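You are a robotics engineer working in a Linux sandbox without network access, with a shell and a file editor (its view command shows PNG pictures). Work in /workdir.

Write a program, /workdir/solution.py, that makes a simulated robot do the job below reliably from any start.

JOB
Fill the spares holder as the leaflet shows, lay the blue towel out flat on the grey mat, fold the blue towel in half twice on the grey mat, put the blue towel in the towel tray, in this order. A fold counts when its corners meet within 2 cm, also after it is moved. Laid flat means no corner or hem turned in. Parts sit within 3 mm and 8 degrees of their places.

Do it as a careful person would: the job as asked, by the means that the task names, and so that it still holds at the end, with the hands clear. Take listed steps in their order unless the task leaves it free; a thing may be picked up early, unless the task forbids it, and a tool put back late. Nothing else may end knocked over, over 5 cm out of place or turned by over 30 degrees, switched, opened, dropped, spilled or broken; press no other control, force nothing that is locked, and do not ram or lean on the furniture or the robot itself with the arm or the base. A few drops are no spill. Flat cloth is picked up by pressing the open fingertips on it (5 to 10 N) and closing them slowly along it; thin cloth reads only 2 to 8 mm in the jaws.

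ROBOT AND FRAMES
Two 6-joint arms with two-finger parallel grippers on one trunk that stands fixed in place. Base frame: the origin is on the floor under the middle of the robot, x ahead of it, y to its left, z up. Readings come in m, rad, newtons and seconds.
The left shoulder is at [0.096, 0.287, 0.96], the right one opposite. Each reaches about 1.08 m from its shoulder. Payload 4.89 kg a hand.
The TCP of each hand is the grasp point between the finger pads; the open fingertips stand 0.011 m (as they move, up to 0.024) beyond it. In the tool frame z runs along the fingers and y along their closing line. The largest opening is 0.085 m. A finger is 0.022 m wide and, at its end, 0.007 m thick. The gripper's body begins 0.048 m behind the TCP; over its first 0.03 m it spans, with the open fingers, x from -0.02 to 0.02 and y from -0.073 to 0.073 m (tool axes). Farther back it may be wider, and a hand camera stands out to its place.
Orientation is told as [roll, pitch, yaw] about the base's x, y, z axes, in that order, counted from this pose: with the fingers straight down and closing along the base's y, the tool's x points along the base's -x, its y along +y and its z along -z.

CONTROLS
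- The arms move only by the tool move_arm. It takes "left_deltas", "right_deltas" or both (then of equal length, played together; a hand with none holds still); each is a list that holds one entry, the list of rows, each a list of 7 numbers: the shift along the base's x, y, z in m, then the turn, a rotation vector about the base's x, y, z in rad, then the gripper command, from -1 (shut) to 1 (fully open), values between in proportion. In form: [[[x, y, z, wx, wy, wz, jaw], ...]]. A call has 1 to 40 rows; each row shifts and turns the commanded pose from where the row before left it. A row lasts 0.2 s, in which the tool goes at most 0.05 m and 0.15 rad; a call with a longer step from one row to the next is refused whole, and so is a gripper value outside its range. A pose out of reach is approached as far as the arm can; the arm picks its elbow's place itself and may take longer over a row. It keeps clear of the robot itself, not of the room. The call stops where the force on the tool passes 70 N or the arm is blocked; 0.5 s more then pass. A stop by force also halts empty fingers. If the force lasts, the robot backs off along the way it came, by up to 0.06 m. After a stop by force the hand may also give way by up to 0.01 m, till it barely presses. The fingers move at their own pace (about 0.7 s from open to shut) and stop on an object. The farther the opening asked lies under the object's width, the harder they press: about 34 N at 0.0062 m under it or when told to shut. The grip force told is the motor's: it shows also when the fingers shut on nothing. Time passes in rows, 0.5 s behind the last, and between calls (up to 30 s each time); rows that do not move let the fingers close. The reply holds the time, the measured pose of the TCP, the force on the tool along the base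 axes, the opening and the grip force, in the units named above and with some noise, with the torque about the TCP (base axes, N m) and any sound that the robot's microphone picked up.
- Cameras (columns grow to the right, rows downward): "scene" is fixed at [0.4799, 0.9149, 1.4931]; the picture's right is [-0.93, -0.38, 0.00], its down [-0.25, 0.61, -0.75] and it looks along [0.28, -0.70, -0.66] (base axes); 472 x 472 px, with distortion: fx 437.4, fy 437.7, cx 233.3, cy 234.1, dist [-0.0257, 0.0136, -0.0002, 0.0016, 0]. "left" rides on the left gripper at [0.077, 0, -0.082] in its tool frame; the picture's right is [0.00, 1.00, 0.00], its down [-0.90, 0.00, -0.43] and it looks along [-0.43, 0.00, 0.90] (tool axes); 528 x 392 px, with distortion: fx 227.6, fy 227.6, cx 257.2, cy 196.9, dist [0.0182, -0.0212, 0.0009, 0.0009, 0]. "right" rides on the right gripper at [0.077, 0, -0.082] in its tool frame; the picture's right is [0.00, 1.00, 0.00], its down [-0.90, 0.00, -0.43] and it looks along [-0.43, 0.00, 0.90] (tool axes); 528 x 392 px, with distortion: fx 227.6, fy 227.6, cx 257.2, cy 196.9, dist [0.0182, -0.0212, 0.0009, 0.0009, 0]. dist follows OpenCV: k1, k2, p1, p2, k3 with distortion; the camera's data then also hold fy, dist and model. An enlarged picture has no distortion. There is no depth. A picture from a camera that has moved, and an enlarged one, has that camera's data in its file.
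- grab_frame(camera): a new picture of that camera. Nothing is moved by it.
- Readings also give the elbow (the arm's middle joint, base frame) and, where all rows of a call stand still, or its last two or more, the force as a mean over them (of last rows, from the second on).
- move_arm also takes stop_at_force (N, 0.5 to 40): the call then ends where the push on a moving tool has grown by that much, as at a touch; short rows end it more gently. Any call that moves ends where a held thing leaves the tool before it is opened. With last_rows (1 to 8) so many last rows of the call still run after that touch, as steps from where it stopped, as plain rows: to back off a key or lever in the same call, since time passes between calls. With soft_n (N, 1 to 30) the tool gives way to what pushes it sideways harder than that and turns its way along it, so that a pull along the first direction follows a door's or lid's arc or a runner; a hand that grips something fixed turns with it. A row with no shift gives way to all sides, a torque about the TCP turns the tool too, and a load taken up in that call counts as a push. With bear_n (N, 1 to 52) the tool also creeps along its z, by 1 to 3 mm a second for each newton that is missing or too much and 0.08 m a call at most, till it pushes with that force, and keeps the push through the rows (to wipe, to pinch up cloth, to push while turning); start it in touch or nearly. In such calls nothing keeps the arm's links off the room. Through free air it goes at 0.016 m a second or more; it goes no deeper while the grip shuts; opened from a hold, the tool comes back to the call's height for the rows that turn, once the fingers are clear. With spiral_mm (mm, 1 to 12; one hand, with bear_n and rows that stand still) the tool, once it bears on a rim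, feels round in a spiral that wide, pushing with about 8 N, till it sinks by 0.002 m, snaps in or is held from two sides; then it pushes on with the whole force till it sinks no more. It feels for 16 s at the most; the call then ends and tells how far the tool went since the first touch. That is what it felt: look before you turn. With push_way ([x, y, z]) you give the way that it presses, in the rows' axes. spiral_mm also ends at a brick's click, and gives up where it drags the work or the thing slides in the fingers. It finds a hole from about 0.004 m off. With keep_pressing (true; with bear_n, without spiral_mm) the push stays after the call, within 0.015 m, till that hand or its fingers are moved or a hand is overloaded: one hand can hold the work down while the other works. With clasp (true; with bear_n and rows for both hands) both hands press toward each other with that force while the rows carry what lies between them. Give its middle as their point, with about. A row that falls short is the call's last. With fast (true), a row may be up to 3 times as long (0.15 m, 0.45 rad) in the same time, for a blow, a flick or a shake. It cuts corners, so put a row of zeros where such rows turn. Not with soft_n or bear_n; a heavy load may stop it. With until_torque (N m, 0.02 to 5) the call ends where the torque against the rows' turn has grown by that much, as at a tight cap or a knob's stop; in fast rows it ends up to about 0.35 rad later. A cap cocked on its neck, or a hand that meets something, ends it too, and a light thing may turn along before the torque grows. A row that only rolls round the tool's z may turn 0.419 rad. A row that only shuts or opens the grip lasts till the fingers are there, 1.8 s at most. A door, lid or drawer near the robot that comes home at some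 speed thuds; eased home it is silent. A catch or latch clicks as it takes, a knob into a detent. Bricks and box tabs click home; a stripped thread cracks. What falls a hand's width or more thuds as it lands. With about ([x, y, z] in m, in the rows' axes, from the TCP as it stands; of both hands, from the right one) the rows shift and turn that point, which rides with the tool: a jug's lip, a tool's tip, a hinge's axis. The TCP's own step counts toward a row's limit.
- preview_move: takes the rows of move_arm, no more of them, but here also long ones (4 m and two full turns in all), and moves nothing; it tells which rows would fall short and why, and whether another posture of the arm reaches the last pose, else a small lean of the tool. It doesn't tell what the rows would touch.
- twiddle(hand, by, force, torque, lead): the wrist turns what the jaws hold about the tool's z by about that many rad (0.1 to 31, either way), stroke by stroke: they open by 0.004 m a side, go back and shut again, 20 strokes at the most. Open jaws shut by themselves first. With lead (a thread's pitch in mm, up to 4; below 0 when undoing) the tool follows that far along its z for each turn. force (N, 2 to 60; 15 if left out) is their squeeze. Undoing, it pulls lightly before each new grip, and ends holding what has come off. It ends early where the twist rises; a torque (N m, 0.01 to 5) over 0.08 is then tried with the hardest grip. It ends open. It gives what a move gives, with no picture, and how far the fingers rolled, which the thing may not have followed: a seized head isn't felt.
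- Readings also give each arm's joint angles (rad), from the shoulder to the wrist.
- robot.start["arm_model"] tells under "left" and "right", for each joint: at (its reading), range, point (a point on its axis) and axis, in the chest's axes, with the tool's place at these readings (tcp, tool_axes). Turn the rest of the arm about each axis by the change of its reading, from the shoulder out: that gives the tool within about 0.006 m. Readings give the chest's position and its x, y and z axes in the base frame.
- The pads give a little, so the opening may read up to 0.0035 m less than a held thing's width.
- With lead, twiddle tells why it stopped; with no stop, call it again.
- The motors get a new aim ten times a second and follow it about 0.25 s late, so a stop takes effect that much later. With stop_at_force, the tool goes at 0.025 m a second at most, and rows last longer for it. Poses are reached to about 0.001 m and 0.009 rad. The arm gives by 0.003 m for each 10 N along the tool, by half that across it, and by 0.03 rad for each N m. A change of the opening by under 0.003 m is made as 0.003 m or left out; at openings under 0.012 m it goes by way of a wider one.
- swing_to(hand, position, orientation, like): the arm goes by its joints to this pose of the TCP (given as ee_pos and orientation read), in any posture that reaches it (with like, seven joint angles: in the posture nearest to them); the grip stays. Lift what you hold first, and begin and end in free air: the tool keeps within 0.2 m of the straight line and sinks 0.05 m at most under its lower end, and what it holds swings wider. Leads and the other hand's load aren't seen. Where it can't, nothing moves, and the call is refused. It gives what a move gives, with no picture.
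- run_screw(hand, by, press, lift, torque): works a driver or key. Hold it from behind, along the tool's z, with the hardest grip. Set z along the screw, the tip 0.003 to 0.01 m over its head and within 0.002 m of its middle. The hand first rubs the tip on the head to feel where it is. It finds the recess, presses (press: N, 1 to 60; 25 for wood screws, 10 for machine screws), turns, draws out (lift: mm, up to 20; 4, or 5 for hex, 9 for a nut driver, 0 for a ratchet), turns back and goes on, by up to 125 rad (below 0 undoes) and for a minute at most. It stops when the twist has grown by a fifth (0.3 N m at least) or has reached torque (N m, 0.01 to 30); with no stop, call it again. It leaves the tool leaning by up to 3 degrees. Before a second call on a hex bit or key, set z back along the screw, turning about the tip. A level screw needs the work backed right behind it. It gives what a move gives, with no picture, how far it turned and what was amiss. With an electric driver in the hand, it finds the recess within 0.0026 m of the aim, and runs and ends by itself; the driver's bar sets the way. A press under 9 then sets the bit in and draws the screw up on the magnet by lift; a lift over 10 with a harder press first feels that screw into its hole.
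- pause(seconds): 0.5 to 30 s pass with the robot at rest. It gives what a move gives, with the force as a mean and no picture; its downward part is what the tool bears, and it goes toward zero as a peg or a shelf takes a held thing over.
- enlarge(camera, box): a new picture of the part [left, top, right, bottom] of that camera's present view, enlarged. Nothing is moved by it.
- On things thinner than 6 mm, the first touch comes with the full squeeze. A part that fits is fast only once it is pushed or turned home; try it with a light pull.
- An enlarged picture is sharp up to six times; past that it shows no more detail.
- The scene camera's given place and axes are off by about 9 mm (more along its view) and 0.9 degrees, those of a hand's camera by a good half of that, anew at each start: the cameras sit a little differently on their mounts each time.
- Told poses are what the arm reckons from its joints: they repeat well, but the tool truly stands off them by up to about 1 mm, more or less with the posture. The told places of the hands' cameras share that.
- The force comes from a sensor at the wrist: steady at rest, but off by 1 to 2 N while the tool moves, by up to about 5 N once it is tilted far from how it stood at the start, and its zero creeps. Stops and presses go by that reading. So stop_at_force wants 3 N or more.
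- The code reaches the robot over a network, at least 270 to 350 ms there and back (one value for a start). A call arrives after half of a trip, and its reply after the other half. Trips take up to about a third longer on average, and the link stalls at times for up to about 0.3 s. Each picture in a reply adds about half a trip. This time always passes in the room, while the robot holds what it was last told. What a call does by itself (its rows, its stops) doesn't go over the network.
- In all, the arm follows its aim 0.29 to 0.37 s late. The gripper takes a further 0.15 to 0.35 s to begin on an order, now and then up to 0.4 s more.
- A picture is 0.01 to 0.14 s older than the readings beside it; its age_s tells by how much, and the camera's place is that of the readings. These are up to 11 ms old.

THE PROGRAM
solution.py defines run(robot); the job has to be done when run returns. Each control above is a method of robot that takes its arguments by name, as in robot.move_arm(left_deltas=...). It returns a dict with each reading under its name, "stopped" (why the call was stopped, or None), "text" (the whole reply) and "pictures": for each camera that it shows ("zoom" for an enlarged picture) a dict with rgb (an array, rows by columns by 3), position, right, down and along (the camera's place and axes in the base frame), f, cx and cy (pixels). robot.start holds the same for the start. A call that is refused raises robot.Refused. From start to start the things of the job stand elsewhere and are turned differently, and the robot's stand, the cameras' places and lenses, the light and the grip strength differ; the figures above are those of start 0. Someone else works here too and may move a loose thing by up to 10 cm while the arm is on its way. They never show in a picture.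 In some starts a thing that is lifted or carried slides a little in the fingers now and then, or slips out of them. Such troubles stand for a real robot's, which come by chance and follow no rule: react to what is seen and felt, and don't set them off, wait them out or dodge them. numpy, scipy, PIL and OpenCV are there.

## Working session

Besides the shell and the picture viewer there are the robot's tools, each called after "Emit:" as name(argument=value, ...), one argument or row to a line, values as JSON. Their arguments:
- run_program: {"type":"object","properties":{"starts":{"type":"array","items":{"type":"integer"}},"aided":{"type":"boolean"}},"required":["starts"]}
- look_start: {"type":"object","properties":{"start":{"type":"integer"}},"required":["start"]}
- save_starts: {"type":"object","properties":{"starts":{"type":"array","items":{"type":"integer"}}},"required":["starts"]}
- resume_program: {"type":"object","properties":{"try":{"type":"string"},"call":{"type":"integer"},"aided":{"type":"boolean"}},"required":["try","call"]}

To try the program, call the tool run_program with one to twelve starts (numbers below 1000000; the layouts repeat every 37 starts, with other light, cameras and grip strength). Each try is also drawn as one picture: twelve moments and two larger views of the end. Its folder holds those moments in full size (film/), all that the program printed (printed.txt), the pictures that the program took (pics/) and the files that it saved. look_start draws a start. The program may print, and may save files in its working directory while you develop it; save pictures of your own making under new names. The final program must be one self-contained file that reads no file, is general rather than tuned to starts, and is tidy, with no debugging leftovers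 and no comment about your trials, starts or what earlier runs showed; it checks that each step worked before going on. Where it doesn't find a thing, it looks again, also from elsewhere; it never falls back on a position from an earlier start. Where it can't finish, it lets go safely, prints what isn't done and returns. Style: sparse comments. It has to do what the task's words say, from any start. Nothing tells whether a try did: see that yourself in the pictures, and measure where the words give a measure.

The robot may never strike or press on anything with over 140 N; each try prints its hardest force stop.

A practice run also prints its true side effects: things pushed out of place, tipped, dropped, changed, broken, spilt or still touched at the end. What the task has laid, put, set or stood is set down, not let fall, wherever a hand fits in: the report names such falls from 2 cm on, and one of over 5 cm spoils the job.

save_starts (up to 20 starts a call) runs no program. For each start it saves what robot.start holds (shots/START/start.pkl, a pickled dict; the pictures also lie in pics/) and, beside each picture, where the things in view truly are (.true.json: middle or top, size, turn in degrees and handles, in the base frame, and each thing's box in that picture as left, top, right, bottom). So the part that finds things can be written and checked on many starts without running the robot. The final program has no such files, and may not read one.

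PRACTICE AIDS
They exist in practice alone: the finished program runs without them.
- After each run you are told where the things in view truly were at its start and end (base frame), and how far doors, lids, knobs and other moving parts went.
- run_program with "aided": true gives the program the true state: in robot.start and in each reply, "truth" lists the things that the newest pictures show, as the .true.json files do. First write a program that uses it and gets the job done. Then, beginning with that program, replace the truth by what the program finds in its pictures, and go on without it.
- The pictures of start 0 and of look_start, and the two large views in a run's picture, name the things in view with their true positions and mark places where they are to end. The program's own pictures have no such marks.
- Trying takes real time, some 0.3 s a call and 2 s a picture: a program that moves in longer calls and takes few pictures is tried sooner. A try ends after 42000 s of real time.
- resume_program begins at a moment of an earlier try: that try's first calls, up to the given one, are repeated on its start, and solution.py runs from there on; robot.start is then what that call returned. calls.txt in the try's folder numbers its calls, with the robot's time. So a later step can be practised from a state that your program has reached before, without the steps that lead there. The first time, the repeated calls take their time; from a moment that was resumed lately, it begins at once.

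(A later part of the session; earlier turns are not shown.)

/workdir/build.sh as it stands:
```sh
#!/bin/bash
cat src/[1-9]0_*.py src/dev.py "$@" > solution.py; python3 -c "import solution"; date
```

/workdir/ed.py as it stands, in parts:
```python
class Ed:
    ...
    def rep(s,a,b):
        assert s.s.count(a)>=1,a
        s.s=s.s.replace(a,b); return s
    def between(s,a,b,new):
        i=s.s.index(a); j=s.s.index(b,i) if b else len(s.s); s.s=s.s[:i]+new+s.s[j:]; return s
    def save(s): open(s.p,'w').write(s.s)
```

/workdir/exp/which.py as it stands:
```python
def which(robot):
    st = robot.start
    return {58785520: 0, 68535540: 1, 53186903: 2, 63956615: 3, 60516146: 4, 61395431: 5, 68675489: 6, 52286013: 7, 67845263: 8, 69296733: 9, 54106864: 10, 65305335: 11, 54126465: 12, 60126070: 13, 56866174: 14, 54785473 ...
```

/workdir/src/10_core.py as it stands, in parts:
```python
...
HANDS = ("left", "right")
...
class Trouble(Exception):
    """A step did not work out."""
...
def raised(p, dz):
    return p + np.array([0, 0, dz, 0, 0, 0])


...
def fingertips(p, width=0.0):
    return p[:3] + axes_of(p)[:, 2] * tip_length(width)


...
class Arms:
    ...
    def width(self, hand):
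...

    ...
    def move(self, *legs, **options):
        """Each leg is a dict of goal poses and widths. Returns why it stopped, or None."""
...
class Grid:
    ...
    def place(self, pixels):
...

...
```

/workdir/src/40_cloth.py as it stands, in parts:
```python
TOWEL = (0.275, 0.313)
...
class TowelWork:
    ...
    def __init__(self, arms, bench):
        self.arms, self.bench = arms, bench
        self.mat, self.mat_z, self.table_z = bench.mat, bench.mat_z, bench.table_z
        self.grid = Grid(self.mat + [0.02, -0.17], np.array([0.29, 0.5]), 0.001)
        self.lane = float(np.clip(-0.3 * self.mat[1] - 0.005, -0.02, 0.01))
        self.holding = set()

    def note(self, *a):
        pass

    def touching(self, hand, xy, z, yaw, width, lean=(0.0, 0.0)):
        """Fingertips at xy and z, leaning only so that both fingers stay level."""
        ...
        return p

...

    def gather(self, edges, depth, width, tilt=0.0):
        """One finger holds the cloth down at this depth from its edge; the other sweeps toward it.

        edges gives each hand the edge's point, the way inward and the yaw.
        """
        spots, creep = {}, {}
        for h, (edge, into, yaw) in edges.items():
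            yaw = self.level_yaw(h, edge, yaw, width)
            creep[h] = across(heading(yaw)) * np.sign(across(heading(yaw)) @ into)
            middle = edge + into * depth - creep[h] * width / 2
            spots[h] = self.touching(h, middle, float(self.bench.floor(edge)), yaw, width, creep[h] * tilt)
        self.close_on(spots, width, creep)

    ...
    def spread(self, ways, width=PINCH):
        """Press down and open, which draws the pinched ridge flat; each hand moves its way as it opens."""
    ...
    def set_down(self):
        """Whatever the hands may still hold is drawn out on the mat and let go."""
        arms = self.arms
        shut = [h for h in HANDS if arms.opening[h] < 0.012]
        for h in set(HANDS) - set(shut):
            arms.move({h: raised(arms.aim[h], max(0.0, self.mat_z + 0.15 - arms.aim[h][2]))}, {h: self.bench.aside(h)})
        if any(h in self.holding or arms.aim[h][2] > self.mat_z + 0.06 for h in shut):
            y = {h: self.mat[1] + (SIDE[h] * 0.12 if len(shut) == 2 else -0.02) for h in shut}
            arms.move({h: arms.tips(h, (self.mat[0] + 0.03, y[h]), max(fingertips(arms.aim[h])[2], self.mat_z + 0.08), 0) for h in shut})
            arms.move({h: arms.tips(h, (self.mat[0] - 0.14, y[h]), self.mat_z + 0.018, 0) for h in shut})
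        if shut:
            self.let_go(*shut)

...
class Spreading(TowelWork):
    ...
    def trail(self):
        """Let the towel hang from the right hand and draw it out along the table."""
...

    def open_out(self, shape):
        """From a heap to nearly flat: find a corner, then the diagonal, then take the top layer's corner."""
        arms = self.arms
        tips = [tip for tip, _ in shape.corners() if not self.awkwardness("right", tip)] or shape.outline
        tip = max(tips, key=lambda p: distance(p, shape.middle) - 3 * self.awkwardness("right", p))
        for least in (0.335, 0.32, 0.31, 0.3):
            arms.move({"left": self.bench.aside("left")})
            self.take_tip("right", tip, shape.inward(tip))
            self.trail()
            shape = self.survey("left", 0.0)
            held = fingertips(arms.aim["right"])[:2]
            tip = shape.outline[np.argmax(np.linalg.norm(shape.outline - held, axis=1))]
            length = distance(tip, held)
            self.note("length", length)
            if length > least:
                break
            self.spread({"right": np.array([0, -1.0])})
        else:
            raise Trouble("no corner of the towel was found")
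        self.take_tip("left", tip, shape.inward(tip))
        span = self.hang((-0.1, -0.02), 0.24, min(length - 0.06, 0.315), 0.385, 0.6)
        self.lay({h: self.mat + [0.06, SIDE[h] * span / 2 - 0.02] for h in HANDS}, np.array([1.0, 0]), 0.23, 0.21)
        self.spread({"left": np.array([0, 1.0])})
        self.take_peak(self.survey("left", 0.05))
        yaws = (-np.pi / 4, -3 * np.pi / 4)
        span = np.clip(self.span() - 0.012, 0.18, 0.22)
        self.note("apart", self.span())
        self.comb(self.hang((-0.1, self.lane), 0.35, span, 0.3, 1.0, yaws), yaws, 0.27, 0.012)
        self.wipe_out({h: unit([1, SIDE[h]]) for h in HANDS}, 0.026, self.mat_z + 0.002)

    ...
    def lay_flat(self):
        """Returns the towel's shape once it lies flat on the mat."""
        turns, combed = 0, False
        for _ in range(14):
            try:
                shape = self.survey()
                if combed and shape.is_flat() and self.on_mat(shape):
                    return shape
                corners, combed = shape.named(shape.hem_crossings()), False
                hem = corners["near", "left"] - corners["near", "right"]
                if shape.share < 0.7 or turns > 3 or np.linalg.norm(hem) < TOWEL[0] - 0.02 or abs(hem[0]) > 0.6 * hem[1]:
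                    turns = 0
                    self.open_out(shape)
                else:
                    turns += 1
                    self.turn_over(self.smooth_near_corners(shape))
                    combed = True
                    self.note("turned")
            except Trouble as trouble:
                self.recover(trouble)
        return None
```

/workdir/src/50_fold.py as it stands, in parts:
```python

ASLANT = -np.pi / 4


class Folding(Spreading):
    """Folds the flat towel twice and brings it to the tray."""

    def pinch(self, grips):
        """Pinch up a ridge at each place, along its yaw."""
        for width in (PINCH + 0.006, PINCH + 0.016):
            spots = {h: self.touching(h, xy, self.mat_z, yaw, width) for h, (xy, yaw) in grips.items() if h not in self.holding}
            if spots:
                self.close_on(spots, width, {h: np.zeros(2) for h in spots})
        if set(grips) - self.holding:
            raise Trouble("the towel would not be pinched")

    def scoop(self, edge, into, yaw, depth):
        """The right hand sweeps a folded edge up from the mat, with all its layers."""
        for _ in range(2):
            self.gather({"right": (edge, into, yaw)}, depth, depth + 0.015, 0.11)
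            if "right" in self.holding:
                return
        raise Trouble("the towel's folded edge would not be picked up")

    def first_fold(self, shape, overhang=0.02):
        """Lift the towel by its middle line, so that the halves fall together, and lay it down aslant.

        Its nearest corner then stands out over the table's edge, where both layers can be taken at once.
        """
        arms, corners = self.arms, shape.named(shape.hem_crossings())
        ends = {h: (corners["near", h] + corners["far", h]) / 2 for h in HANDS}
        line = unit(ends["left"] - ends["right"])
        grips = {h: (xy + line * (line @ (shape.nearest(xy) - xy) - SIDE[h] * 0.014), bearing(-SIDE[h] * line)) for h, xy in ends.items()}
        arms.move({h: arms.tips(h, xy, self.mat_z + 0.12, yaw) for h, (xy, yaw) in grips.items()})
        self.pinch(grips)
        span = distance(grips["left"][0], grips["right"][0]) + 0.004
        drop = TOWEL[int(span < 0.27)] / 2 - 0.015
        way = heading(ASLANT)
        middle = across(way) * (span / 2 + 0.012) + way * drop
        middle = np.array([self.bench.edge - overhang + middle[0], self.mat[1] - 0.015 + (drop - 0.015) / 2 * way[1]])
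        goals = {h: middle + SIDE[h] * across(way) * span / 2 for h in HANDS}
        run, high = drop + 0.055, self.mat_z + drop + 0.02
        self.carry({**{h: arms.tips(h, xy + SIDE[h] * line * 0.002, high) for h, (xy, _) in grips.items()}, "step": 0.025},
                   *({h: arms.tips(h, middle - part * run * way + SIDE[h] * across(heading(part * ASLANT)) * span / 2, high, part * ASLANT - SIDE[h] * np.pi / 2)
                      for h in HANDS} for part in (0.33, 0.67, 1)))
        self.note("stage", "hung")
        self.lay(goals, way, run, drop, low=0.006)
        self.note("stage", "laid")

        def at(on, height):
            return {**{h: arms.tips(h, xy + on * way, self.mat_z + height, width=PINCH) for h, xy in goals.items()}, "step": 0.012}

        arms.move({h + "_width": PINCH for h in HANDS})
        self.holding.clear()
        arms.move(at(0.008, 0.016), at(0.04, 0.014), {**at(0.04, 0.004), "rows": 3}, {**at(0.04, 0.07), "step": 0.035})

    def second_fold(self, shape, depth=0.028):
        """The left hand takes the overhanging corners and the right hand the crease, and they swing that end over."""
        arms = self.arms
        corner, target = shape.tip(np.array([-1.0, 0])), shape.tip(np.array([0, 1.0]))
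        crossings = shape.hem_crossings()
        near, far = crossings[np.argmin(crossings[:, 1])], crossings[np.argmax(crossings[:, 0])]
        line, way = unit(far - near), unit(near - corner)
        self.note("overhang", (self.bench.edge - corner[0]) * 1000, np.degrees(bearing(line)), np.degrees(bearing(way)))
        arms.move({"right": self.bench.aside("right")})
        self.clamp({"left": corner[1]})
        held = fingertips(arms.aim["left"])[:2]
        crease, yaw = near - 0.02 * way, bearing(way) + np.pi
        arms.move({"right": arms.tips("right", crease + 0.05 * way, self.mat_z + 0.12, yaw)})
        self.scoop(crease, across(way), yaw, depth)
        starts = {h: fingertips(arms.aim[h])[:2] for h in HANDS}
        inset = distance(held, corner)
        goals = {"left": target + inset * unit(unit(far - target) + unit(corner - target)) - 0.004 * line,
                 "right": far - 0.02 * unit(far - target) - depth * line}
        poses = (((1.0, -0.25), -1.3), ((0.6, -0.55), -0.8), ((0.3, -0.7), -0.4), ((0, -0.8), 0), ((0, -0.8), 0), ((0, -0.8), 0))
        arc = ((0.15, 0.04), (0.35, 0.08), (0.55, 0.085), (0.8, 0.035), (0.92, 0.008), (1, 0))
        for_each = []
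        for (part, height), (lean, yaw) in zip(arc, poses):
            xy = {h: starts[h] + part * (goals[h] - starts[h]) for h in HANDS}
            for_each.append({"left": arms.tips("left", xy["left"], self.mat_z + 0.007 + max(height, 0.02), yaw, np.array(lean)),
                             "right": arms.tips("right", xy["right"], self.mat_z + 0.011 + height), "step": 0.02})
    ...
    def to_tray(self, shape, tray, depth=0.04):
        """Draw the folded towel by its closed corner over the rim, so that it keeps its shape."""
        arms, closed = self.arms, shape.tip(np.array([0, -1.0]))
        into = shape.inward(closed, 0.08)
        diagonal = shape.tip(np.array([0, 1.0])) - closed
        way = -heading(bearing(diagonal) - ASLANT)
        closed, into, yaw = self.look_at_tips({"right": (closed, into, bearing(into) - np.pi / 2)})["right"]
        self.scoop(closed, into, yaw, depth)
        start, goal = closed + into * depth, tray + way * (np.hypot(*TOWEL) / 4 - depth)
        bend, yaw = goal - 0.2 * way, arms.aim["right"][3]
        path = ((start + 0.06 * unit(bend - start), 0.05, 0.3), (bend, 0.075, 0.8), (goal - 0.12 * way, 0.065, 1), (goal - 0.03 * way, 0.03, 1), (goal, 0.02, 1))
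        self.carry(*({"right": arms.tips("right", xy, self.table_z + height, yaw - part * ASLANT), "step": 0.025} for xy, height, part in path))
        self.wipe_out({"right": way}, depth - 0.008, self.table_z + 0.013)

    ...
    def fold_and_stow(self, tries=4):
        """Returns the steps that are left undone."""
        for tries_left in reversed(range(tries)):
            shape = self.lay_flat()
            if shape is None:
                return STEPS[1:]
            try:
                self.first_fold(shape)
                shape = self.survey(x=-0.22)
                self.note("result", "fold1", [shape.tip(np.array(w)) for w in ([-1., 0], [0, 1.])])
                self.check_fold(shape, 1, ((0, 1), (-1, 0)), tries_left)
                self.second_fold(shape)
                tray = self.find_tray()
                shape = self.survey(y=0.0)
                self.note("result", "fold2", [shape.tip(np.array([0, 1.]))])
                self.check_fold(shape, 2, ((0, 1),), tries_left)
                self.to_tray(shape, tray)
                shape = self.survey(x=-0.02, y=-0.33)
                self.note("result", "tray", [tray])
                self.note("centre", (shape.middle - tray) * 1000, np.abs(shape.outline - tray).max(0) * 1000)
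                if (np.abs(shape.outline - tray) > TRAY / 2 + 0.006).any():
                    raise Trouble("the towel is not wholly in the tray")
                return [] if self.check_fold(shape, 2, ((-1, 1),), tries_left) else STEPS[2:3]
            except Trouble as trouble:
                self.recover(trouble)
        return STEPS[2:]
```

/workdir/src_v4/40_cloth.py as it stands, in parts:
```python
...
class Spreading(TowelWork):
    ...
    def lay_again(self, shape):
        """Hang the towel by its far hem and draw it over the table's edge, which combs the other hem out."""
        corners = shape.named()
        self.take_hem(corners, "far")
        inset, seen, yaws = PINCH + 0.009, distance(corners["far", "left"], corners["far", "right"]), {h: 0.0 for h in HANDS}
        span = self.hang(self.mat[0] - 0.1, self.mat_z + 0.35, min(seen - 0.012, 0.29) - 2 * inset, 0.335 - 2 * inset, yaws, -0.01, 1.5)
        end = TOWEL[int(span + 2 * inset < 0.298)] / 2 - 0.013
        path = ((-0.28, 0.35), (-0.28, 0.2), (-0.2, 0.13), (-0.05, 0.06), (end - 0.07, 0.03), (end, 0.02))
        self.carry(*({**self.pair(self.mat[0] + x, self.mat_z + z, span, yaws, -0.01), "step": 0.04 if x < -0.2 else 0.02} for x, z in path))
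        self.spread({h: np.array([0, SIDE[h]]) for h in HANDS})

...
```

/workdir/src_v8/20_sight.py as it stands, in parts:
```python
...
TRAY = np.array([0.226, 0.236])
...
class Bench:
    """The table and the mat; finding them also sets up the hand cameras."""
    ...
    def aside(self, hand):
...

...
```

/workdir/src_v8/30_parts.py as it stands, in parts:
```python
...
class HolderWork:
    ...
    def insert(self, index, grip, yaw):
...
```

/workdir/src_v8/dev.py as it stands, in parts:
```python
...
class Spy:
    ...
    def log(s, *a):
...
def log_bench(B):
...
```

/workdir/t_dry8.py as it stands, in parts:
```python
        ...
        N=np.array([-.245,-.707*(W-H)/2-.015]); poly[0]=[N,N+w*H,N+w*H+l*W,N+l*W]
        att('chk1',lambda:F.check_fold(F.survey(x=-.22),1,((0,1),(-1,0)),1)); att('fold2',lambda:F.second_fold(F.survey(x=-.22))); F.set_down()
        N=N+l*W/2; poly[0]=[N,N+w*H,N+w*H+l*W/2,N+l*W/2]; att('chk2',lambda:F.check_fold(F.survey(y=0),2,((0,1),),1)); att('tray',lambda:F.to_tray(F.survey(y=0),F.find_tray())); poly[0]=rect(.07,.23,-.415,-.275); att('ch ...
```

```bash
cd /workdir && cat > t_oo.py <<'EOF'
import re,glob,sys,numpy as np
for run in sys.argv[1:]:
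  for d in sorted(glob.glob(f'runs/{run}_start*'),key=lambda s:int(s.split('start')[1])):
    L=open(d+'/log.txt').read().split('\n'); o=[]
    get=lambda j:np.array(eval(re.search(r'towel (\[\[.*\]\])',L[j]).group(1)))*1000
    for i,l in enumerate(L):
        if not l.startswith('# apart'): continue
        j=max(j for j in range(i) if L[j].startswith('# survey')); c=get(j-1); w=L[j].split()
        k=next(k for k in range(i,len(L)) if L[k].startswith(('# survey','# trouble')))
        sp=[L[m].split()[3] for m in range(i,k) if L[m].startswith('# span')]
        s0=L[max(m for m in range(j) if L[m].startswith('# span'))].split()[3]
        o.append(f"@{w[2]} r{np.argmin(c[:,1])}l{np.argmax(c[:,1])} s{float(s0)*1000:.0f} {w[4][1:4]} a{float(l.split()[3])*1000:.0f} s{float(sp[0])*1000 if sp else 0:.0f} >{L[k].split()[4][:4] if 'survey' in L[k] else 'X'}")
    print(d[5:].replace('start',''),' | '.join(o))
EOF
python3 t_oo.py 032
```

```text
032_8 @174 r3l1 s350 .53 a198 s209 >0.99 | @285 r1l3 s328 .62 a228 s232 >0.96 | @413 r0l2 s312 .53 a201 s204 >0.92
032_9 @188 r1l3 s327 .49 a225 s235 >0.96 | @339 r0l2 s328 .61 a165 s176 >0.74
032_10 @169 r3l1 s307 .59 a192 s210 >0.98 | @355 r3l1 s347 .54 a233 s234 >0.98 | @474 r1l3 s331 .52 a184 s185 >0.41 | @550 r1l3 s304 .42 a190 s188 >0.48 | @625 r2l0 s307 .52 a185 s204 >0.83
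032_11 @205 r3l1 s340 .56 a204 s200 >0.98 | @341 r0l2 s335 .52 a231 s235 >0.49 | @399 r0l2 s329 .48 a225 s227 >0.47 | @443 r0l2 s311 .31 a199 s219 >0.65 | @495 r2l0 s322 .54 a182 s196 >0.79 | @565 r0l2 s338 .50 a229 s240 >0.83
032_12 @244 r2l0 s302 .49 a194 s211 >0.86 | @380 r3l1 s343 .55 a199 s208 >0.99
032_13 @181 r3l1 s346 .61 a200 s204 >0.99 | @404 r3l1 s320 .50 a175 s188 >0.70 | @454 r0l2 s308 .47 a147 s183 >0.89 | @621 r2l0 s327 .48 a166 s184 >0.70
032_14 @182 r3l1 s336 .55 a198 s194 >0.98 | @341 r3l1 s320 .68 a193 s186 >0.89
032_15 @172 r3l1 s340 .55 a192 s188 >0.98 | @308 r0l2 s354 .58 a243 s249 >0.58 | @356 r0l2 s349 .44 a230 s234 >0.57 | @406 r0l2 s325 .46 a232 s228 >0.83
032_19 @171 r3l1 s338 .54 a189 s204 >0.99 | @344 r3l1 s337 .59 a159 s186 >0.66 | @407 r0l2 s317 .43 a145 s0 >X | @479 r2l0 s311 .55 a144 s0 >X | @529 r2l0 s317 .45 a157 s179 >0.67 | @610 r0l2 s322 .57 a162 s183 >0.76 | @675 r0l2 s328 .50 a208 s212 >0.37 | @739 r0l2 s353 .41 a201 s205 >0.46 | @785 r0l2 s321 .54 a165 s187 >0.83
032_22 @169 r3l1 s332 .56 a187 s204 >0.98 | @315 r1l3 s330 .63 a240 s257 >0.91 | @487 r1l3 s281 .49 a194 s190 >0.48 | @550 r3l0 s333 .39 a171 s292 >0.63 | @625 r1l3 s313 .50 a185 s194 >0.66 | @673 r1l3 s369 .55 a240 s252 >0.97
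032_23 @170 r3l1 s342 .53 a200 s195 >0.95 | @275 r1l3 s320 .58 a170 s196 >0.91 | @420 r2l0 s337 .40 a199 s224 >0.88
032_24 @187 r1l3 s359 .65 a181 s194 >0.91 | @243 r2l0 s337 .49 a204 s0 >X | @321 r3l1 s352 .63 a191 s199 >0.95 | @492 r3l1 s346 .62 a174 s177 >0.81 | @657 r3l1 s330 .57 a220 s223 >0.99
```

```bash
cd /workdir && cat > /tmp/p3.py <<'EOF'
import sys; sys.path.insert(0,'/workdir')
from ed import Ed
e=Ed('src/40_cloth.py')
e.between('''        shut = [h for h in HANDS if arms.opening''','''            y = {h: self.mat[1]''','''        shut = [h for h in HANDS if arms.opening[h] < 0.012]
        laden = any(h in self.holding or arms.aim[h][2] > self.mat_z + 0.06 for h in shut)
        arms.move({h: raised(arms.aim[h], max(0.0, self.mat_z + 0.08 - fingertips(arms.aim[h])[2])) for h in HANDS})
        for h in set(HANDS) - set(shut):
            arms.move({h: self.bench.aside(h)})
        if laden:
''')
e.rep("max(fingertips(arms.aim[h])[2], self.mat_z + 0.08), 0) for h in shut}","fingertips(arms.aim[h])[2], 0) for h in shut}")
e.rep("        self.holding = set()\n","        self.holding, self.tray = set(), None\n")
e.rep('''    def open_out(self''','''    def near_tray(self, shape):
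        return self.tray is not None and (np.abs(shape.outline - self.tray) < TRAY / 2).all(1).any()

    def out_of_tray(self, shape):
        """Pinch the towel well away from the tray's rim and draw it out onto the table."""
        cells = shape.grid.place(np.argwhere(shape.mask)[:, ::-1])
        from_hem = ndimage.distance_transform_edt(shape.mask)[shape.mask > 0] * shape.grid.cell
        from_rim = np.abs((np.abs(cells - self.tray) - TRAY / 2).max(1))
        xy = cells[np.argmax(np.minimum(from_hem, 0.03) + np.minimum(from_rim, 0.06) - 0.1 * cells[:, 0])]
        self.pinch({"right": (xy, 0.0)})
        self.trail()
        self.spread({"right": np.array([0, -1.0])})

    def open_out(self''')
e.rep('''                if shape.share < 0.7 or turns > 3''','''                if self.near_tray(shape):
                    self.out_of_tray(shape)
                elif shape.share < 0.7 or turns > 3''')
f=Ed('src/50_fold.py')
i,j=f.s.index('    def pinch(self'),f.s.index('    def scoop(self')
e.rep('    def gather(self',f.s[i:j]+'    def gather(self').save()
f.s=f.s[:i]+f.s[j:]
f.rep("overhang=0.02):","overhang=0.02, inset=0.022, slide=0.055):").rep("SIDE[h] * 0.014)","SIDE[h] * inset)")
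f.rep("int(span < 0.27)","int(span + 2 * inset < 0.298)").rep("(span / 2 + 0.012)","(span / 2 + inset - 0.002)").rep("drop + 0.055,","drop + slide,")
f.rep('''        held = fingertips(arms.aim["left"])[:2]
''','''        if strict and arms.width("left") < TWO_LAYERS:
            raise Trouble("only one layer is in the left hand")
        held = fingertips(arms.aim["left"])[:2]
''').rep("def second_fold(self, shape, depth","def second_fold(self, shape, strict, depth").rep("self.second_fold(shape)","self.second_fold(shape, tries_left)")
f.rep("ASLANT = -np.pi / 4\n","ASLANT = -np.pi / 4\nTWO_LAYERS = 0.00205\n")
f.rep(" - 0.004 * line,"," + 0.004 * way,")
f.rep('''        self.holding.clear()

    def find_tray''','''        self.holding.clear()
        self.note("stage", "fold2")
        pat = self.touching("left", target - [0, 0.017], self.mat_z + 0.008, 0.0, 0.014)
        arms.move({"left": raised(pat, 0.09)}, {"left": raised(pat, 0.025)}, {"left": pat, "step": 0.007})
        arms.move({"left": pat, "rows": 8}, bear_n=6)
        arms.move({"left": raised(pat, 0.02), "step": 0.007}, {"left": raised(pat, 0.1)})

    def find_tray''')
f.rep("np.hypot(*TOWEL) / 4 - depth)","np.hypot(*TOWEL) / 4 - 0.012 - depth)")
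f.rep("tray = self.find_tray()","tray = self.tray = self.find_tray()")
f.save()
EOF
python3 /tmp/p3.py; cat > exp/e29.py <<'EOF'
_run, _init, _stow, _first = run, Bench.__init__, Folding.fold_and_stow, Folding.first_fold
def _logged(self, arms): _init(self, arms); log_bench(self)
Bench.__init__ = _logged
def run(robot):
    k = [3, 7, 8, 10, 11, 20, 22, 23, 24, 21, 2, 6].index(which(robot))
    inset, slide = (0.022, 0.032)[k % 2], (0.055, 0.028)[k // 2 % 2]
    Folding.first_fold = lambda self, shape: _first(self, shape, 0.02, inset, slide)
    Folding.fold_and_stow = lambda self: _stow(self, 1)
    robot = Spy(robot); robot.log('# variant', inset, slide); _run(robot)
EOF
sed -i 's/F.second_fold(F.survey(x=-.22))/F.second_fold(F.survey(x=-.22),0)/; s/att(.withdraw.,A.withdraw)/F.tray=np.array(mat)+[.15,-.345]; att("out",lambda:F.out_of_tray(F.survey())); att("withdraw",A.withdraw)/' t_dry8.py
./build.sh exp/which.py exp/e29.py; python3 t_dry8.py 2>&1 | tail -20
```

```text
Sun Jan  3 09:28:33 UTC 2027
(0.871, -0.1)
(0.871, 0.1)
(0.871, 0)
(0.821, 0.0)
(0.821, -0.1)
(0.821, 0.1)
```

Emit:
run_program(
  starts=[3,7,8,10,11,20,22,23,24,21,2,6],
  aided=true,
)

```text
start 3: the program ran to its end; ended at 696 s after 279 calls; force stops 0; side effects: none; picture: runs/033_start3/film.png
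truly, at the start (base frame, m): wide torch cup middle [0.662, 0.274, 0.764], turned -68.0 degrees; wide torch cup middle [0.731, 0.523, 0.764], turned 66.0 degrees; gas lens middle [0.725, 0.305, 0.762], turned 122.0 degrees; gas lens middle [0.61, 0.211, 0.762], turned -109.0 degrees; gas lens middle [0.658, 0.331, 0.762], turned 57.0 degrees; small torch cup middle [0.649, 0.453, 0.763], turned 165.0 degrees; small torch cup middle [0.769, 0.317, 0.763], turned -27.0 degrees; small torch cup middle [0.716, 0.444, 0.763], turned -19.0 degrees; torch back cap middle [0.707, 0.401, 0.761], turned -24.0 degrees; torch back cap middle [0.749, 0.372, 0.761], turned 107.0 degrees; blue towel middle [0.718, -0.394, 0.757], its own corners [[0.696, -0.399, 0.741], [0.7, -0.478, 0.745], [0.681, -0.431, 0.778], [0.807, -0.306, 0.741]], 28% lying open; grey mat top [0.821, 0.0, 0.744], turned -90.0 degrees; towel tray top [0.971, -0.345, 0.744], turned -90.0 degrees
truly, at the end (base frame, m): wide torch cup middle [0.895, 0.374, 0.769], turned -108.0 degrees; wide torch cup middle [0.895, 0.423, 0.769], turned 54.0 degrees; gas lens middle [0.896, 0.245, 0.767], turned 131.0 degrees; gas lens middle [0.895, 0.288, 0.767], turned -98.0 degrees; gas lens middle [0.895, 0.33, 0.767], turned 59.0 degrees; small torch cup middle [0.847, 0.378, 0.769], turned 160.0 degrees; small torch cup middle [0.848, 0.422, 0.769], turned -14.0 degrees; small torch cup middle [0.848, 0.334, 0.769], turned -17.0 degrees; torch back cap middle [0.848, 0.246, 0.766], turned -34.0 degrees; torch back cap middle [0.848, 0.289, 0.766], turned 102.0 degrees; blue towel middle [0.947, -0.335, 0.748], its own corners [[0.876, -0.274, 0.754], [0.866, -0.268, 0.745], [0.87, -0.268, 0.747], [0.873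, -0.274, 0.751]], 27% lying open; grey mat top [0.821, 0.0, 0.744], turned -90.0 degrees; towel tray top [0.971, -0.345, 0.744], turned -90.0 degrees
The job is done.

start 7: the program ran to its end; ended at 664 s after 270 calls; force stops 0; side effects: none; picture: runs/033_start7/film.png
truly, at the start (base frame, m): wide torch cup middle [0.728, 0.294, 0.764], turned -89.0 degrees; wide torch cup middle [0.806, 0.317, 0.764], turned 99.0 degrees; gas lens middle [0.72, 0.523, 0.762], turned 103.0 degrees; gas lens middle [0.751, 0.427, 0.762], turned 38.0 degrees; gas lens middle [0.669, 0.302, 0.762], turned -34.0 degrees; small torch cup middle [0.951, 0.441, 0.763], turned 65.0 degrees; small torch cup middle [0.791, 0.407, 0.763], turned 179.0 degrees; small torch cup middle [0.675, 0.231, 0.763], turned -108.0 degrees; torch back cap middle [0.7, 0.479, 0.761], turned 96.0 degrees; torch back cap middle [0.729, 0.368, 0.761], turned 124.0 degrees; blue towel middle [0.71, -0.327, 0.757], its own corners [[0.69, -0.336, 0.741], [0.649, -0.386, 0.767], [0.698, -0.313, 0.778], [0.795, -0.24, 0.741]], 27% lying open; grey mat top [0.821, 0.0, 0.744], turned -90.0 degrees; towel tray top [0.971, -0.345, 0.744], turned -90.0 degrees
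truly, at the end (base frame, m): wide torch cup middle [0.894, 0.422, 0.769], turned -79.0 degrees; wide torch cup middle [0.895, 0.374, 0.769], turned 46.0 degrees; gas lens middle [0.896, 0.329, 0.767], turned 96.0 degrees; gas lens middle [0.895, 0.288, 0.767], turned 39.0 degrees; gas lens middle [0.896, 0.245, 0.767], turned -22.0 degrees; small torch cup middle [0.847, 0.335, 0.769], turned 56.0 degrees; small torch cup middle [0.847, 0.422, 0.769], turned -179.0 degrees; small torch cup middle [0.847, 0.378, 0.769], turned -93.0 degrees; torch back cap middle [0.847, 0.245, 0.766], turned 79.0 degrees; torch back cap middle [0.847, 0.289, 0.766], turned 120.0 degrees; blue towel middle [0.953, -0.347, 0.748], its own corners [[0.883, -0.288, 0.753], [0.869, -0.276, 0.747], [0.901, -0.258, 0.745], [0.877, -0.294, 0.749]], 28% lying open; grey mat top [0.821, 0.0, 0.744], turned -90.0 degrees; towel tray top [0.971, -0.345, 0.744], turned -90.0 degrees
Not done: fold the towel in half twice.

start 8: the program ran to its end; ended at 656 s after 275 calls; force stops 0; side effects: none; picture: runs/033_start8/film.png
truly, at the start (base frame, m): wide torch cup middle [0.668, 0.314, 0.764], turned 2.0 degrees; wide torch cup middle [0.735, 0.473, 0.764], turned -166.0 degrees; gas lens middle [0.837, 0.515, 0.762], turned -136.0 degrees; gas lens middle [0.695, 0.389, 0.762], turned -129.0 degrees; gas lens middle [0.754, 0.272, 0.762], turned 14.0 degrees; small torch cup middle [0.851, 0.206, 0.763], turned 160.0 degrees; small torch cup middle [0.758, 0.397, 0.763], turned -149.0 degrees; small torch cup middle [0.74, 0.517, 0.763], turned -92.0 degrees; torch back cap middle [0.634, 0.241, 0.761], turned -77.0 degrees; torch back cap middle [0.641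, 0.416, 0.761], turned 123.0 degrees; blue towel middle [0.725, -0.329, 0.756], its own corners [[0.701, -0.334, 0.741], [0.698, -0.406, 0.758], [0.691, -0.37, 0.768], [0.801, -0.249, 0.741]], 28% lying open; grey mat top [0.821, 0.0, 0.744], turned -90.0 degrees; towel tray top [0.971, -0.345, 0.744], turned -90.0 degrees
truly, at the end (base frame, m): wide torch cup middle [0.896, 0.423, 0.769], turned 12.0 degrees; wide torch cup middle [0.895, 0.374, 0.769], turned 98.0 degrees; gas lens middle [0.896, 0.329, 0.767], turned -144.0 degrees; gas lens middle [0.895, 0.246, 0.767], turned -123.0 degrees; gas lens middle [0.895, 0.288, 0.767], turned 21.0 degrees; small torch cup middle [0.848, 0.334, 0.769], turned 169.0 degrees; small torch cup middle [0.847, 0.422, 0.769], turned -146.0 degrees; small torch cup middle [0.848, 0.379, 0.769], turned -103.0 degrees; torch back cap middle [0.847, 0.289, 0.766], turned -68.0 degrees; torch back cap middle [0.847, 0.245, 0.766], turned 111.0 degrees; blue towel middle [0.947, -0.342, 0.748], its own corners [[0.881, -0.281, 0.755], [0.865, -0.273, 0.745], [0.868, -0.272, 0.747], [0.88, -0.279, 0.752]], 28% lying open; grey mat top [0.821, 0.0, 0.744], turned -90.0 degrees; towel tray top [0.971, -0.345, 0.744], turned -90.0 degrees
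The job is done.

start 10: the program ran to its end; ended at 652 s after 272 calls; force stops 0; side effects: none; picture: runs/033_start10/film.png
truly, at the start (base frame, m): wide torch cup middle [0.689, 0.389, 0.764], turned 172.0 degrees; wide torch cup middle [0.741, 0.451, 0.764], turned 10.0 degrees; gas lens middle [0.707, 0.284, 0.762], turned 6.0 degrees; gas lens middle [0.858, 0.496, 0.762], turned -151.0 degrees; gas lens middle [0.779, 0.27, 0.762], turned 70.0 degrees; small torch cup middle [0.723, 0.338, 0.763], turned 122.0 degrees; small torch cup middle [0.731, 0.377, 0.763], turned 90.0 degrees; small torch cup middle [0.651, 0.24, 0.763], turned -68.0 degrees; torch back cap middle [0.652, 0.329, 0.761], turned -102.0 degrees; torch back cap middle [0.687, 0.466, 0.761], turned -123.0 degrees; blue towel middle [0.738, -0.354, 0.757], its own corners [[0.721, -0.36, 0.741], [0.684, -0.41, 0.756], [0.687, -0.392, 0.76], [0.81, -0.264, 0.741]], 25% lying open; grey mat top [0.821, 0.0, 0.744], turned -90.0 degrees; towel tray top [0.973, -0.331, 0.744], turned -90.0 degrees; towel tray middle [0.973, -0.331, 0.755], turned -90.0 degrees
truly, at the end (base frame, m): wide torch cup middle [0.894, 0.374, 0.769], turned 123.0 degrees; wide torch cup middle [0.896, 0.423, 0.769], turned 10.0 degrees; gas lens middle [0.896, 0.245, 0.767], turned 12.0 degrees; gas lens middle [0.895, 0.33, 0.767], turned -165.0 degrees; gas lens middle [0.896, 0.288, 0.767], turned 73.0 degrees; small torch cup middle [0.848, 0.335, 0.769], turned 123.0 degrees; small torch cup middle [0.848, 0.378, 0.769], turned 41.0 degrees; small torch cup middle [0.848, 0.423, 0.769], turned -51.0 degrees; torch back cap middle [0.847, 0.289, 0.766], turned -102.0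 degrees; torch back cap middle [0.848, 0.246, 0.766], turned -139.0 degrees; blue towel middle [0.95, -0.329, 0.748], its own corners [[0.874, -0.265, 0.752], [0.87, -0.27, 0.745], [0.872, -0.269, 0.747], [0.872, -0.263, 0.751]], 26% lying open; grey mat top [0.821, 0.0, 0.744], turned -90.0 degrees; towel tray top [0.973, -0.331, 0.744], turned -90.0 degrees
The job is done.

start 11: the program ran to its end; ended at 679 s after 279 calls; force stops 0; side effects: none; picture: runs/033_start11/film.png
truly, at the start (base frame, m): wide torch cup middle [0.916, 0.502, 0.764], turned 17.0 degrees; wide torch cup middle [0.635, 0.382, 0.764], turned 23.0 degrees; gas lens middle [0.654, 0.265, 0.762], turned 2.0 degrees; gas lens middle [0.754, 0.248, 0.762], turned 51.0 degrees; gas lens middle [0.727, 0.38, 0.762], turned 128.0 degrees; small torch cup middle [0.684, 0.41, 0.763], turned -1.0 degrees; small torch cup middle [0.761, 0.293, 0.763], turned -43.0 degrees; small torch cup middle [0.72, 0.337, 0.763], turned -170.0 degrees; torch back cap middle [0.652, 0.226, 0.761], turned 134.0 degrees; torch back cap middle [0.752, 0.465, 0.761], turned -42.0 degrees; blue towel middle [0.727, -0.34, 0.757], its own corners [[0.705, -0.339, 0.741], [0.665, -0.396, 0.755], [0.669, -0.358, 0.768], [0.821, -0.258, 0.741]], 26% lying open; grey mat top [0.821, 0.0, 0.744], turned -90.0 degrees; towel tray top [0.971, -0.345, 0.744], turned -90.0 degrees
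truly, at the end (base frame, m): wide torch cup middle [0.894, 0.374, 0.769], turned -40.0 degrees; wide torch cup middle [0.896, 0.423, 0.769], turned 28.0 degrees; gas lens middle [0.894, 0.247, 0.767], turned 60.0 degrees; gas lens middle [0.894, 0.33, 0.767], turned 61.0 degrees; gas lens middle [0.896, 0.287, 0.767], turned 88.0 degrees; small torch cup middle [0.847, 0.423, 0.769], turned 0.0 degrees; small torch cup middle [0.848, 0.335, 0.769], turned -39.0 degrees; small torch cup middle [0.848, 0.379, 0.769], turned -166.0 degrees; torch back cap middle [0.848, 0.29, 0.766], turned 144.0 degrees; torch back cap middle [0.847, 0.247, 0.766], turned -57.0 degrees; blue towel middle [0.949, -0.333, 0.748], its own corners [[0.875, -0.27, 0.754], [0.872, -0.269, 0.745], [0.875, -0.268, 0.746], [0.875, -0.265, 0.749]], 25% lying open; grey mat top [0.821, 0.0, 0.744], turned -90.0 degrees; towel tray top [0.971, -0.345, 0.744], turned -90.0 degrees
The job is done.

start 20: the program ran to its end; ended at 661 s after 273 calls; force stops 0; side effects: none; picture: runs/033_start20/film.png
truly, at the start (base frame, m): wide torch cup middle [0.638, 0.366, 0.764], turned 152.0 degrees; wide torch cup middle [0.703, 0.414, 0.764], turned -145.0 degrees; gas lens middle [0.704, 0.285, 0.762], turned 129.0 degrees; gas lens middle [0.777, 0.282, 0.762], turned -64.0 degrees; gas lens middle [0.677, 0.468, 0.762], turned 13.0 degrees; small torch cup middle [0.736, 0.325, 0.763], turned -91.0 degrees; small torch cup middle [0.785, 0.361, 0.763], turned -48.0 degrees; small torch cup middle [0.754, 0.491, 0.763], turned 143.0 degrees; torch back cap middle [0.705, 0.359, 0.761], turned 96.0 degrees; torch back cap middle [0.759, 0.552, 0.761], turned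 -43.0 degrees; blue towel middle [0.743, -0.352, 0.759], its own corners [[0.726, -0.353, 0.741], [0.707, -0.419, 0.766], [0.794, -0.369, 0.798], [0.827, -0.269, 0.741]], 28% lying open; grey mat top [0.821, 0.0, 0.744], turned -90.0 degrees; towel tray top [0.971, -0.345, 0.744], turned -90.0 degrees
truly, at the end (base frame, m): wide torch cup middle [0.895, 0.375, 0.769], turned 104.0 degrees; wide torch cup middle [0.896, 0.422, 0.769], turned -145.0 degrees; gas lens middle [0.894, 0.245, 0.767], turned 149.0 degrees; gas lens middle [0.895, 0.287, 0.767], turned -56.0 degrees; gas lens middle [0.896, 0.329, 0.767], turned 8.0 degrees; small torch cup middle [0.847, 0.334, 0.769], turned -88.0 degrees; small torch cup middle [0.848, 0.379, 0.769], turned -45.0 degrees; small torch cup middle [0.848, 0.423, 0.769], turned 138.0 degrees; torch back cap middle [0.848, 0.29, 0.766], turned 92.0 degrees; torch back cap middle [0.848, 0.246, 0.766], turned -66.0 degrees; blue towel middle [0.968, -0.352, 0.749], its own corners [[0.891, -0.29, 0.751], [0.887, -0.292, 0.745], [0.904, -0.28, 0.747], [0.888, -0.295, 0.748]], 26% lying open; grey mat top [0.821, 0.0, 0.744], turned -90.0 degrees; towel tray top [0.971, -0.345, 0.744], turned -90.0 degrees
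Not done: fold the towel in half twice.

start 22: the program ran to its end; ended at 671 s after 281 calls; force stops 0; side effects: none; picture: runs/033_start22/film.png
truly, at the start (base frame, m): wide torch cup middle [0.68, 0.539, 0.764], turned -71.0 degrees; wide torch cup middle [0.771, 0.273, 0.764], turned 85.0 degrees; gas lens middle [0.701, 0.261, 0.762], turned 63.0 degrees; gas lens middle [0.662, 0.408, 0.762], turned -151.0 degrees; gas lens middle [0.729, 0.329, 0.762], turned -11.0 degrees; small torch cup middle [0.671, 0.476, 0.763], turned 123.0 degrees; small torch cup middle [0.629, 0.33, 0.763], turned 175.0 degrees; small torch cup middle [0.632, 0.251, 0.763], turned -32.0 degrees; torch back cap middle [0.844, 0.516, 0.761], turned 131.0 degrees; torch back cap middle [0.612, 0.427, 0.761], turned -170.0 degrees; blue towel middle [0.734, -0.358, 0.756], its own corners [[0.715, -0.361, 0.741], [0.682, -0.417, 0.749], [0.677, -0.409, 0.755], [0.836, -0.282, 0.741]], 26% lying open; grey mat top [0.821, 0.0, 0.744], turned -90.0 degrees; towel tray top [0.971, -0.345, 0.744], turned -90.0 degrees
truly, at the end (base frame, m): wide torch cup middle [0.896, 0.423, 0.769], turned -80.0 degrees; wide torch cup middle [0.895, 0.375, 0.769], turned 44.0 degrees; gas lens middle [0.894, 0.246, 0.767], turned 81.0 degrees; gas lens middle [0.896, 0.329, 0.767], turned -146.0 degrees; gas lens middle [0.895, 0.287, 0.767], turned -10.0 degrees; small torch cup middle [0.847, 0.423, 0.769], turned 119.0 degrees; small torch cup middle [0.847, 0.379, 0.769], turned -177.0 degrees; small torch cup middle [0.847, 0.335, 0.769], turned -21.0 degrees; torch back cap middle [0.847, 0.245, 0.766], turned 112.0 degrees; torch back cap middle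 [0.847, 0.289, 0.766], turned -180.0 degrees; blue towel middle [0.956, -0.332, 0.748], its own corners [[0.893, -0.262, 0.758], [0.888, -0.254, 0.745], [0.891, -0.255, 0.751], [0.89, -0.257, 0.752]], 26% lying open; grey mat top [0.821, 0.0, 0.744], turned -90.0 degrees; towel tray top [0.971, -0.345, 0.744], turned -90.0 degrees
The job is done.

start 23: the program ran to its end; ended at 677 s after 272 calls; force stops 0; side effects: none; picture: runs/033_start23/film.png
truly, at the start (base frame, m): wide torch cup middle [0.803, 0.283, 0.764], turned 79.0 degrees; wide torch cup middle [0.65, 0.269, 0.764], turned 125.0 degrees; gas lens middle [0.742, 0.404, 0.762], turned 53.0 degrees; gas lens middle [0.757, 0.348, 0.762], turned 148.0 degrees; gas lens middle [0.718, 0.24, 0.762], turned -37.0 degrees; small torch cup middle [0.713, 0.469, 0.763], turned 61.0 degrees; small torch cup middle [0.654, 0.393, 0.763], turned -126.0 degrees; small torch cup middle [0.65, 0.219, 0.763], turned -43.0 degrees; torch back cap middle [0.697, 0.288, 0.761], turned -157.0 degrees; torch back cap middle [0.913, 0.51, 0.761], turned 166.0 degrees; blue towel middle [0.725, -0.362, 0.756], its own corners [[0.705, -0.361, 0.741], [0.671, -0.416, 0.75], [0.672, -0.403, 0.753], [0.812, -0.284, 0.741]], 25% lying open; grey mat top [0.821, 0.0, 0.744], turned -90.0 degrees; towel tray top [0.971, -0.345, 0.744], turned -90.0 degrees; towel tray middle [0.971, -0.345, 0.755], turned -90.0 degrees
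truly, at the end (base frame, m): wide torch cup middle [0.894, 0.422, 0.769], turned 79.0 degrees; wide torch cup middle [0.895, 0.374, 0.769], turned 120.0 degrees; gas lens middle [0.896, 0.329, 0.767], turned 58.0 degrees; gas lens middle [0.895, 0.288, 0.767], turned 148.0 degrees; gas lens middle [0.895, 0.246, 0.767], turned -16.0 degrees; small torch cup middle [0.848, 0.379, 0.769], turned 54.0 degrees; small torch cup middle [0.848, 0.334, 0.769], turned -129.0 degrees; small torch cup middle [0.848, 0.422, 0.769], turned -25.0 degrees; torch back cap middle [0.847, 0.289, 0.766], turned -154.0 degrees; torch back cap middle [0.848, 0.246, 0.766], turned 148.0 degrees; blue towel middle [0.945, -0.338, 0.749], its own corners [[0.876, -0.268, 0.752], [0.865, -0.282, 0.758], [0.874, -0.265, 0.748], [0.873, -0.272, 0.75]], 26% lying open; grey mat top [0.821, 0.0, 0.744], turned -90.0 degrees; towel tray top [0.971, -0.345, 0.744], turned -90.0 degrees
Not done: fold the towel in half twice.

start 24: the program ran to its end; ended at 739 s after 297 calls; force stops 0; side effects: none; picture: runs/033_start24/film.png
truly, at the start (base frame, m): wide torch cup middle [0.724, 0.254, 0.764], turned 167.0 degrees; wide torch cup middle [0.67, 0.266, 0.764], turned -26.0 degrees; gas lens middle [0.61, 0.237, 0.762], turned -8.0 degrees; gas lens middle [0.925, 0.508, 0.762], turned -173.0 degrees; gas lens middle [0.696, 0.449, 0.762], turned -105.0 degrees; small torch cup middle [0.779, 0.294, 0.763], turned 145.0 degrees; small torch cup middle [0.649, 0.316, 0.763], turned -123.0 degrees; small torch cup middle [0.786, 0.387, 0.763], turned -22.0 degrees; torch back cap middle [0.679, 0.509, 0.761], turned 56.0 degrees; torch back cap middle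 [0.635, 0.37, 0.761], turned -144.0 degrees; blue towel middle [0.716, -0.39, 0.758], its own corners [[0.684, -0.401, 0.741], [0.691, -0.473, 0.748], [0.67, -0.412, 0.765], [0.815, -0.335, 0.741]], 25% lying open; grey mat top [0.821, 0.0, 0.744], turned -90.0 degrees; towel tray top [0.971, -0.345, 0.744], turned -90.0 degrees; towel tray middle [0.971, -0.345, 0.755], turned -90.0 degrees
truly, at the end (base frame, m): wide torch cup middle [0.894, 0.375, 0.769], turned 128.0 degrees; wide torch cup middle [0.896, 0.422, 0.769], turned -10.0 degrees; gas lens middle [0.896, 0.287, 0.767], turned 4.0 degrees; gas lens middle [0.895, 0.329, 0.767], turned 178.0 degrees; gas lens middle [0.895, 0.245, 0.767], turned -102.0 degrees; small torch cup middle [0.847, 0.334, 0.769], turned 149.0 degrees; small torch cup middle [0.848, 0.422, 0.769], turned -112.0 degrees; small torch cup middle [0.848, 0.379, 0.769], turned -23.0 degrees; torch back cap middle [0.847, 0.246, 0.766], turned 35.0 degrees; torch back cap middle [0.847, 0.289, 0.766], turned -148.0 degrees; blue towel middle [0.946, -0.34, 0.749], its own corners [[0.872, -0.278, 0.753], [0.872, -0.272, 0.755], [0.875, -0.274, 0.757], [0.87, -0.277, 0.745]], 26% lying open; grey mat top [0.821, 0.0, 0.744], turned -90.0 degrees; towel tray top [0.971, -0.345, 0.744], turned -90.0 degrees
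The job is done.

start 21: the program ran to its end; ended at 679 s after 291 calls; force stops 0; side effects: none; picture: runs/033_start21/film.png
truly, at the start (base frame, m): wide torch cup middle [0.748, 0.244, 0.764], turned 128.0 degrees; wide torch cup middle [0.799, 0.507, 0.764], turned 34.0 degrees; gas lens middle [0.79, 0.398, 0.762], turned -19.0 degrees; gas lens middle [0.877, 0.536, 0.762], turned -142.0 degrees; gas lens middle [0.735, 0.381, 0.762], turned 97.0 degrees; small torch cup middle [0.812, 0.242, 0.763], turned -137.0 degrees; small torch cup middle [0.75, 0.422, 0.763], turned 81.0 degrees; small torch cup middle [0.834, 0.438, 0.763], turned 99.0 degrees; torch back cap middle [0.752, 0.309, 0.761], turned 174.0 degrees; torch back cap middle [0.69, 0.282, 0.761], turned 100.0 degrees; blue towel middle [0.748, -0.36, 0.758], its own corners [[0.73, -0.368, 0.741], [0.701, -0.421, 0.761], [0.704, -0.413, 0.761], [0.822, -0.277, 0.741]], 24% lying open; grey mat top [0.871, 0.0, 0.744], turned -90.0 degrees; towel tray top [1.021, -0.345, 0.744], turned -90.0 degrees
truly, at the end (base frame, m): wide torch cup middle [0.945, 0.374, 0.769], turned 90.0 degrees; wide torch cup middle [0.945, 0.422, 0.769], turned 36.0 degrees; gas lens middle [0.945, 0.288, 0.767], turned -13.0 degrees; gas lens middle [0.946, 0.329, 0.767], turned -154.0 degrees; gas lens middle [0.945, 0.246, 0.767], turned 65.0 degrees; small torch cup middle [0.898, 0.379, 0.769], turned -125.0 degrees; small torch cup middle [0.897, 0.422, 0.769], turned 81.0 degrees; small torch cup middle [0.897, 0.335, 0.769], turned 92.0 degrees; torch back cap middle [0.898, 0.289, 0.766], turned 174.0 degrees; torch back cap middle [0.897, 0.245, 0.766], turned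 101.0 degrees; blue towel middle [1.027, -0.349, 0.748], its own corners [[0.961, -0.278, 0.753], [0.955, -0.275, 0.746], [0.96, -0.276, 0.75], [0.961, -0.275, 0.751]], 26% lying open; grey mat top [0.871, 0.0, 0.744], turned -90.0 degrees; towel tray top [1.021, -0.345, 0.744], turned -90.0 degrees
holder: the wide cup is no longer where it was
The job is done.

start 2: the program ran to its end; ended at 681 s after 276 calls; force stops 0; side effects: none; picture: runs/033_start2/film.png
truly, at the start (base frame, m): wide torch cup middle [0.691, 0.378, 0.764], turned 5.0 degrees; wide torch cup middle [0.74, 0.31, 0.764], turned 121.0 degrees; gas lens middle [0.687, 0.176, 0.762], turned -89.0 degrees; gas lens middle [0.745, 0.41, 0.762], turned 42.0 degrees; gas lens middle [0.811, 0.25, 0.762], turned -147.0 degrees; small torch cup middle [0.686, 0.48, 0.763], turned 91.0 degrees; small torch cup middle [0.704, 0.261, 0.763], turned 88.0 degrees; small torch cup middle [0.786, 0.367, 0.763], turned -111.0 degrees; torch back cap middle [0.65, 0.194, 0.761], turned -32.0 degrees; torch back cap middle [0.757, 0.25, 0.761], turned -45.0 degrees; blue towel middle [0.702, -0.398, 0.757], its own corners [[0.681, -0.404, 0.741], [0.647, -0.457, 0.762], [0.685, -0.388, 0.776], [0.777, -0.312, 0.741]], 26% lying open; grey mat top [0.821, -0.05, 0.744], turned -90.0 degrees; towel tray top [0.973, -0.377, 0.744], turned -89.0 degrees; towel tray middle [0.973, -0.377, 0.755], turned -89.0 degrees
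truly, at the end (base frame, m): wide torch cup middle [0.896, 0.324, 0.769], turned -48.0 degrees; wide torch cup middle [0.894, 0.372, 0.769], turned 127.0 degrees; gas lens middle [0.895, 0.196, 0.767], turned -66.0 degrees; gas lens middle [0.894, 0.28, 0.767], turned 50.0 degrees; gas lens middle [0.895, 0.237, 0.767], turned -136.0 degrees; small torch cup middle [0.848, 0.329, 0.769], turned 79.0 degrees; small torch cup middle [0.847, 0.372, 0.769], turned 99.0 degrees; small torch cup middle [0.847, 0.284, 0.769], turned -105.0 degrees; torch back cap middle [0.847, 0.196, 0.766], turned -26.0 degrees; torch back cap middle [0.848, 0.24, 0.766], turned -44.0 degrees; blue towel middle [0.943, -0.382, 0.749], its own corners [[0.87, -0.336, 0.768], [0.866, -0.323, 0.765], [0.866, -0.323, 0.768], [0.868, -0.337, 0.767]], 26% lying open; grey mat top [0.821, -0.05, 0.744], turned -90.0 degrees; towel tray top [0.973, -0.377, 0.744], turned -89.0 degrees
The job is done.

start 6: the program ran to its end; ended at 714 s after 289 calls; force stops 0; side effects: none; picture: runs/033_start6/film.png
truly, at the start (base frame, m): wide torch cup middle [0.788, 0.308, 0.764], turned 91.0 degrees; wide torch cup middle [0.718, 0.379, 0.764], turned -155.0 degrees; gas lens middle [0.709, 0.324, 0.762], turned -46.0 degrees; gas lens middle [0.745, 0.456, 0.762], turned 60.0 degrees; gas lens middle [0.653, 0.358, 0.762], turned -138.0 degrees; small torch cup middle [0.661, 0.484, 0.763], turned 116.0 degrees; small torch cup middle [0.91, 0.536, 0.763], turned -67.0 degrees; small torch cup middle [0.744, 0.508, 0.763], turned -62.0 degrees; torch back cap middle [0.765, 0.417, 0.761], turned 82.0 degrees; torch back cap middle [0.828, 0.262, 0.761], turned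 -165.0 degrees; blue towel middle [0.714, -0.3, 0.757], its own corners [[0.696, -0.297, 0.741], [0.65, -0.346, 0.762], [0.658, -0.325, 0.76], [0.816, -0.24, 0.741]], 24% lying open; grey mat top [0.821, 0.05, 0.744], turned -90.0 degrees; towel tray top [0.971, -0.295, 0.744], turned -90.0 degrees
truly, at the end (base frame, m): wide torch cup middle [0.896, 0.472, 0.769], turned 105.0 degrees; wide torch cup middle [0.895, 0.424, 0.769], turned -89.0 degrees; gas lens middle [0.895, 0.379, 0.767], turned -38.0 degrees; gas lens middle [0.895, 0.337, 0.767], turned 73.0 degrees; gas lens middle [0.896, 0.295, 0.767], turned -139.0 degrees; small torch cup middle [0.847, 0.384, 0.769], turned 108.0 degrees; small torch cup middle [0.848, 0.473, 0.769], turned -70.0 degrees; small torch cup middle [0.848, 0.428, 0.769], turned -68.0 degrees; torch back cap middle [0.848, 0.339, 0.766], turned 76.0 degrees; torch back cap middle [0.847, 0.295, 0.766], turned -162.0 degrees; blue towel middle [0.946, -0.291, 0.748], its own corners [[0.883, -0.223, 0.753], [0.865, -0.226, 0.748], [0.874, -0.21, 0.746], [0.879, -0.23, 0.749]], 28% lying open; grey mat top [0.821, 0.05, 0.744], turned -90.0 degrees; towel tray top [0.971, -0.295, 0.744], turned -90.0 degrees
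holder: the wide cup is not in the fingers
Not done: fold the towel in half twice.
```

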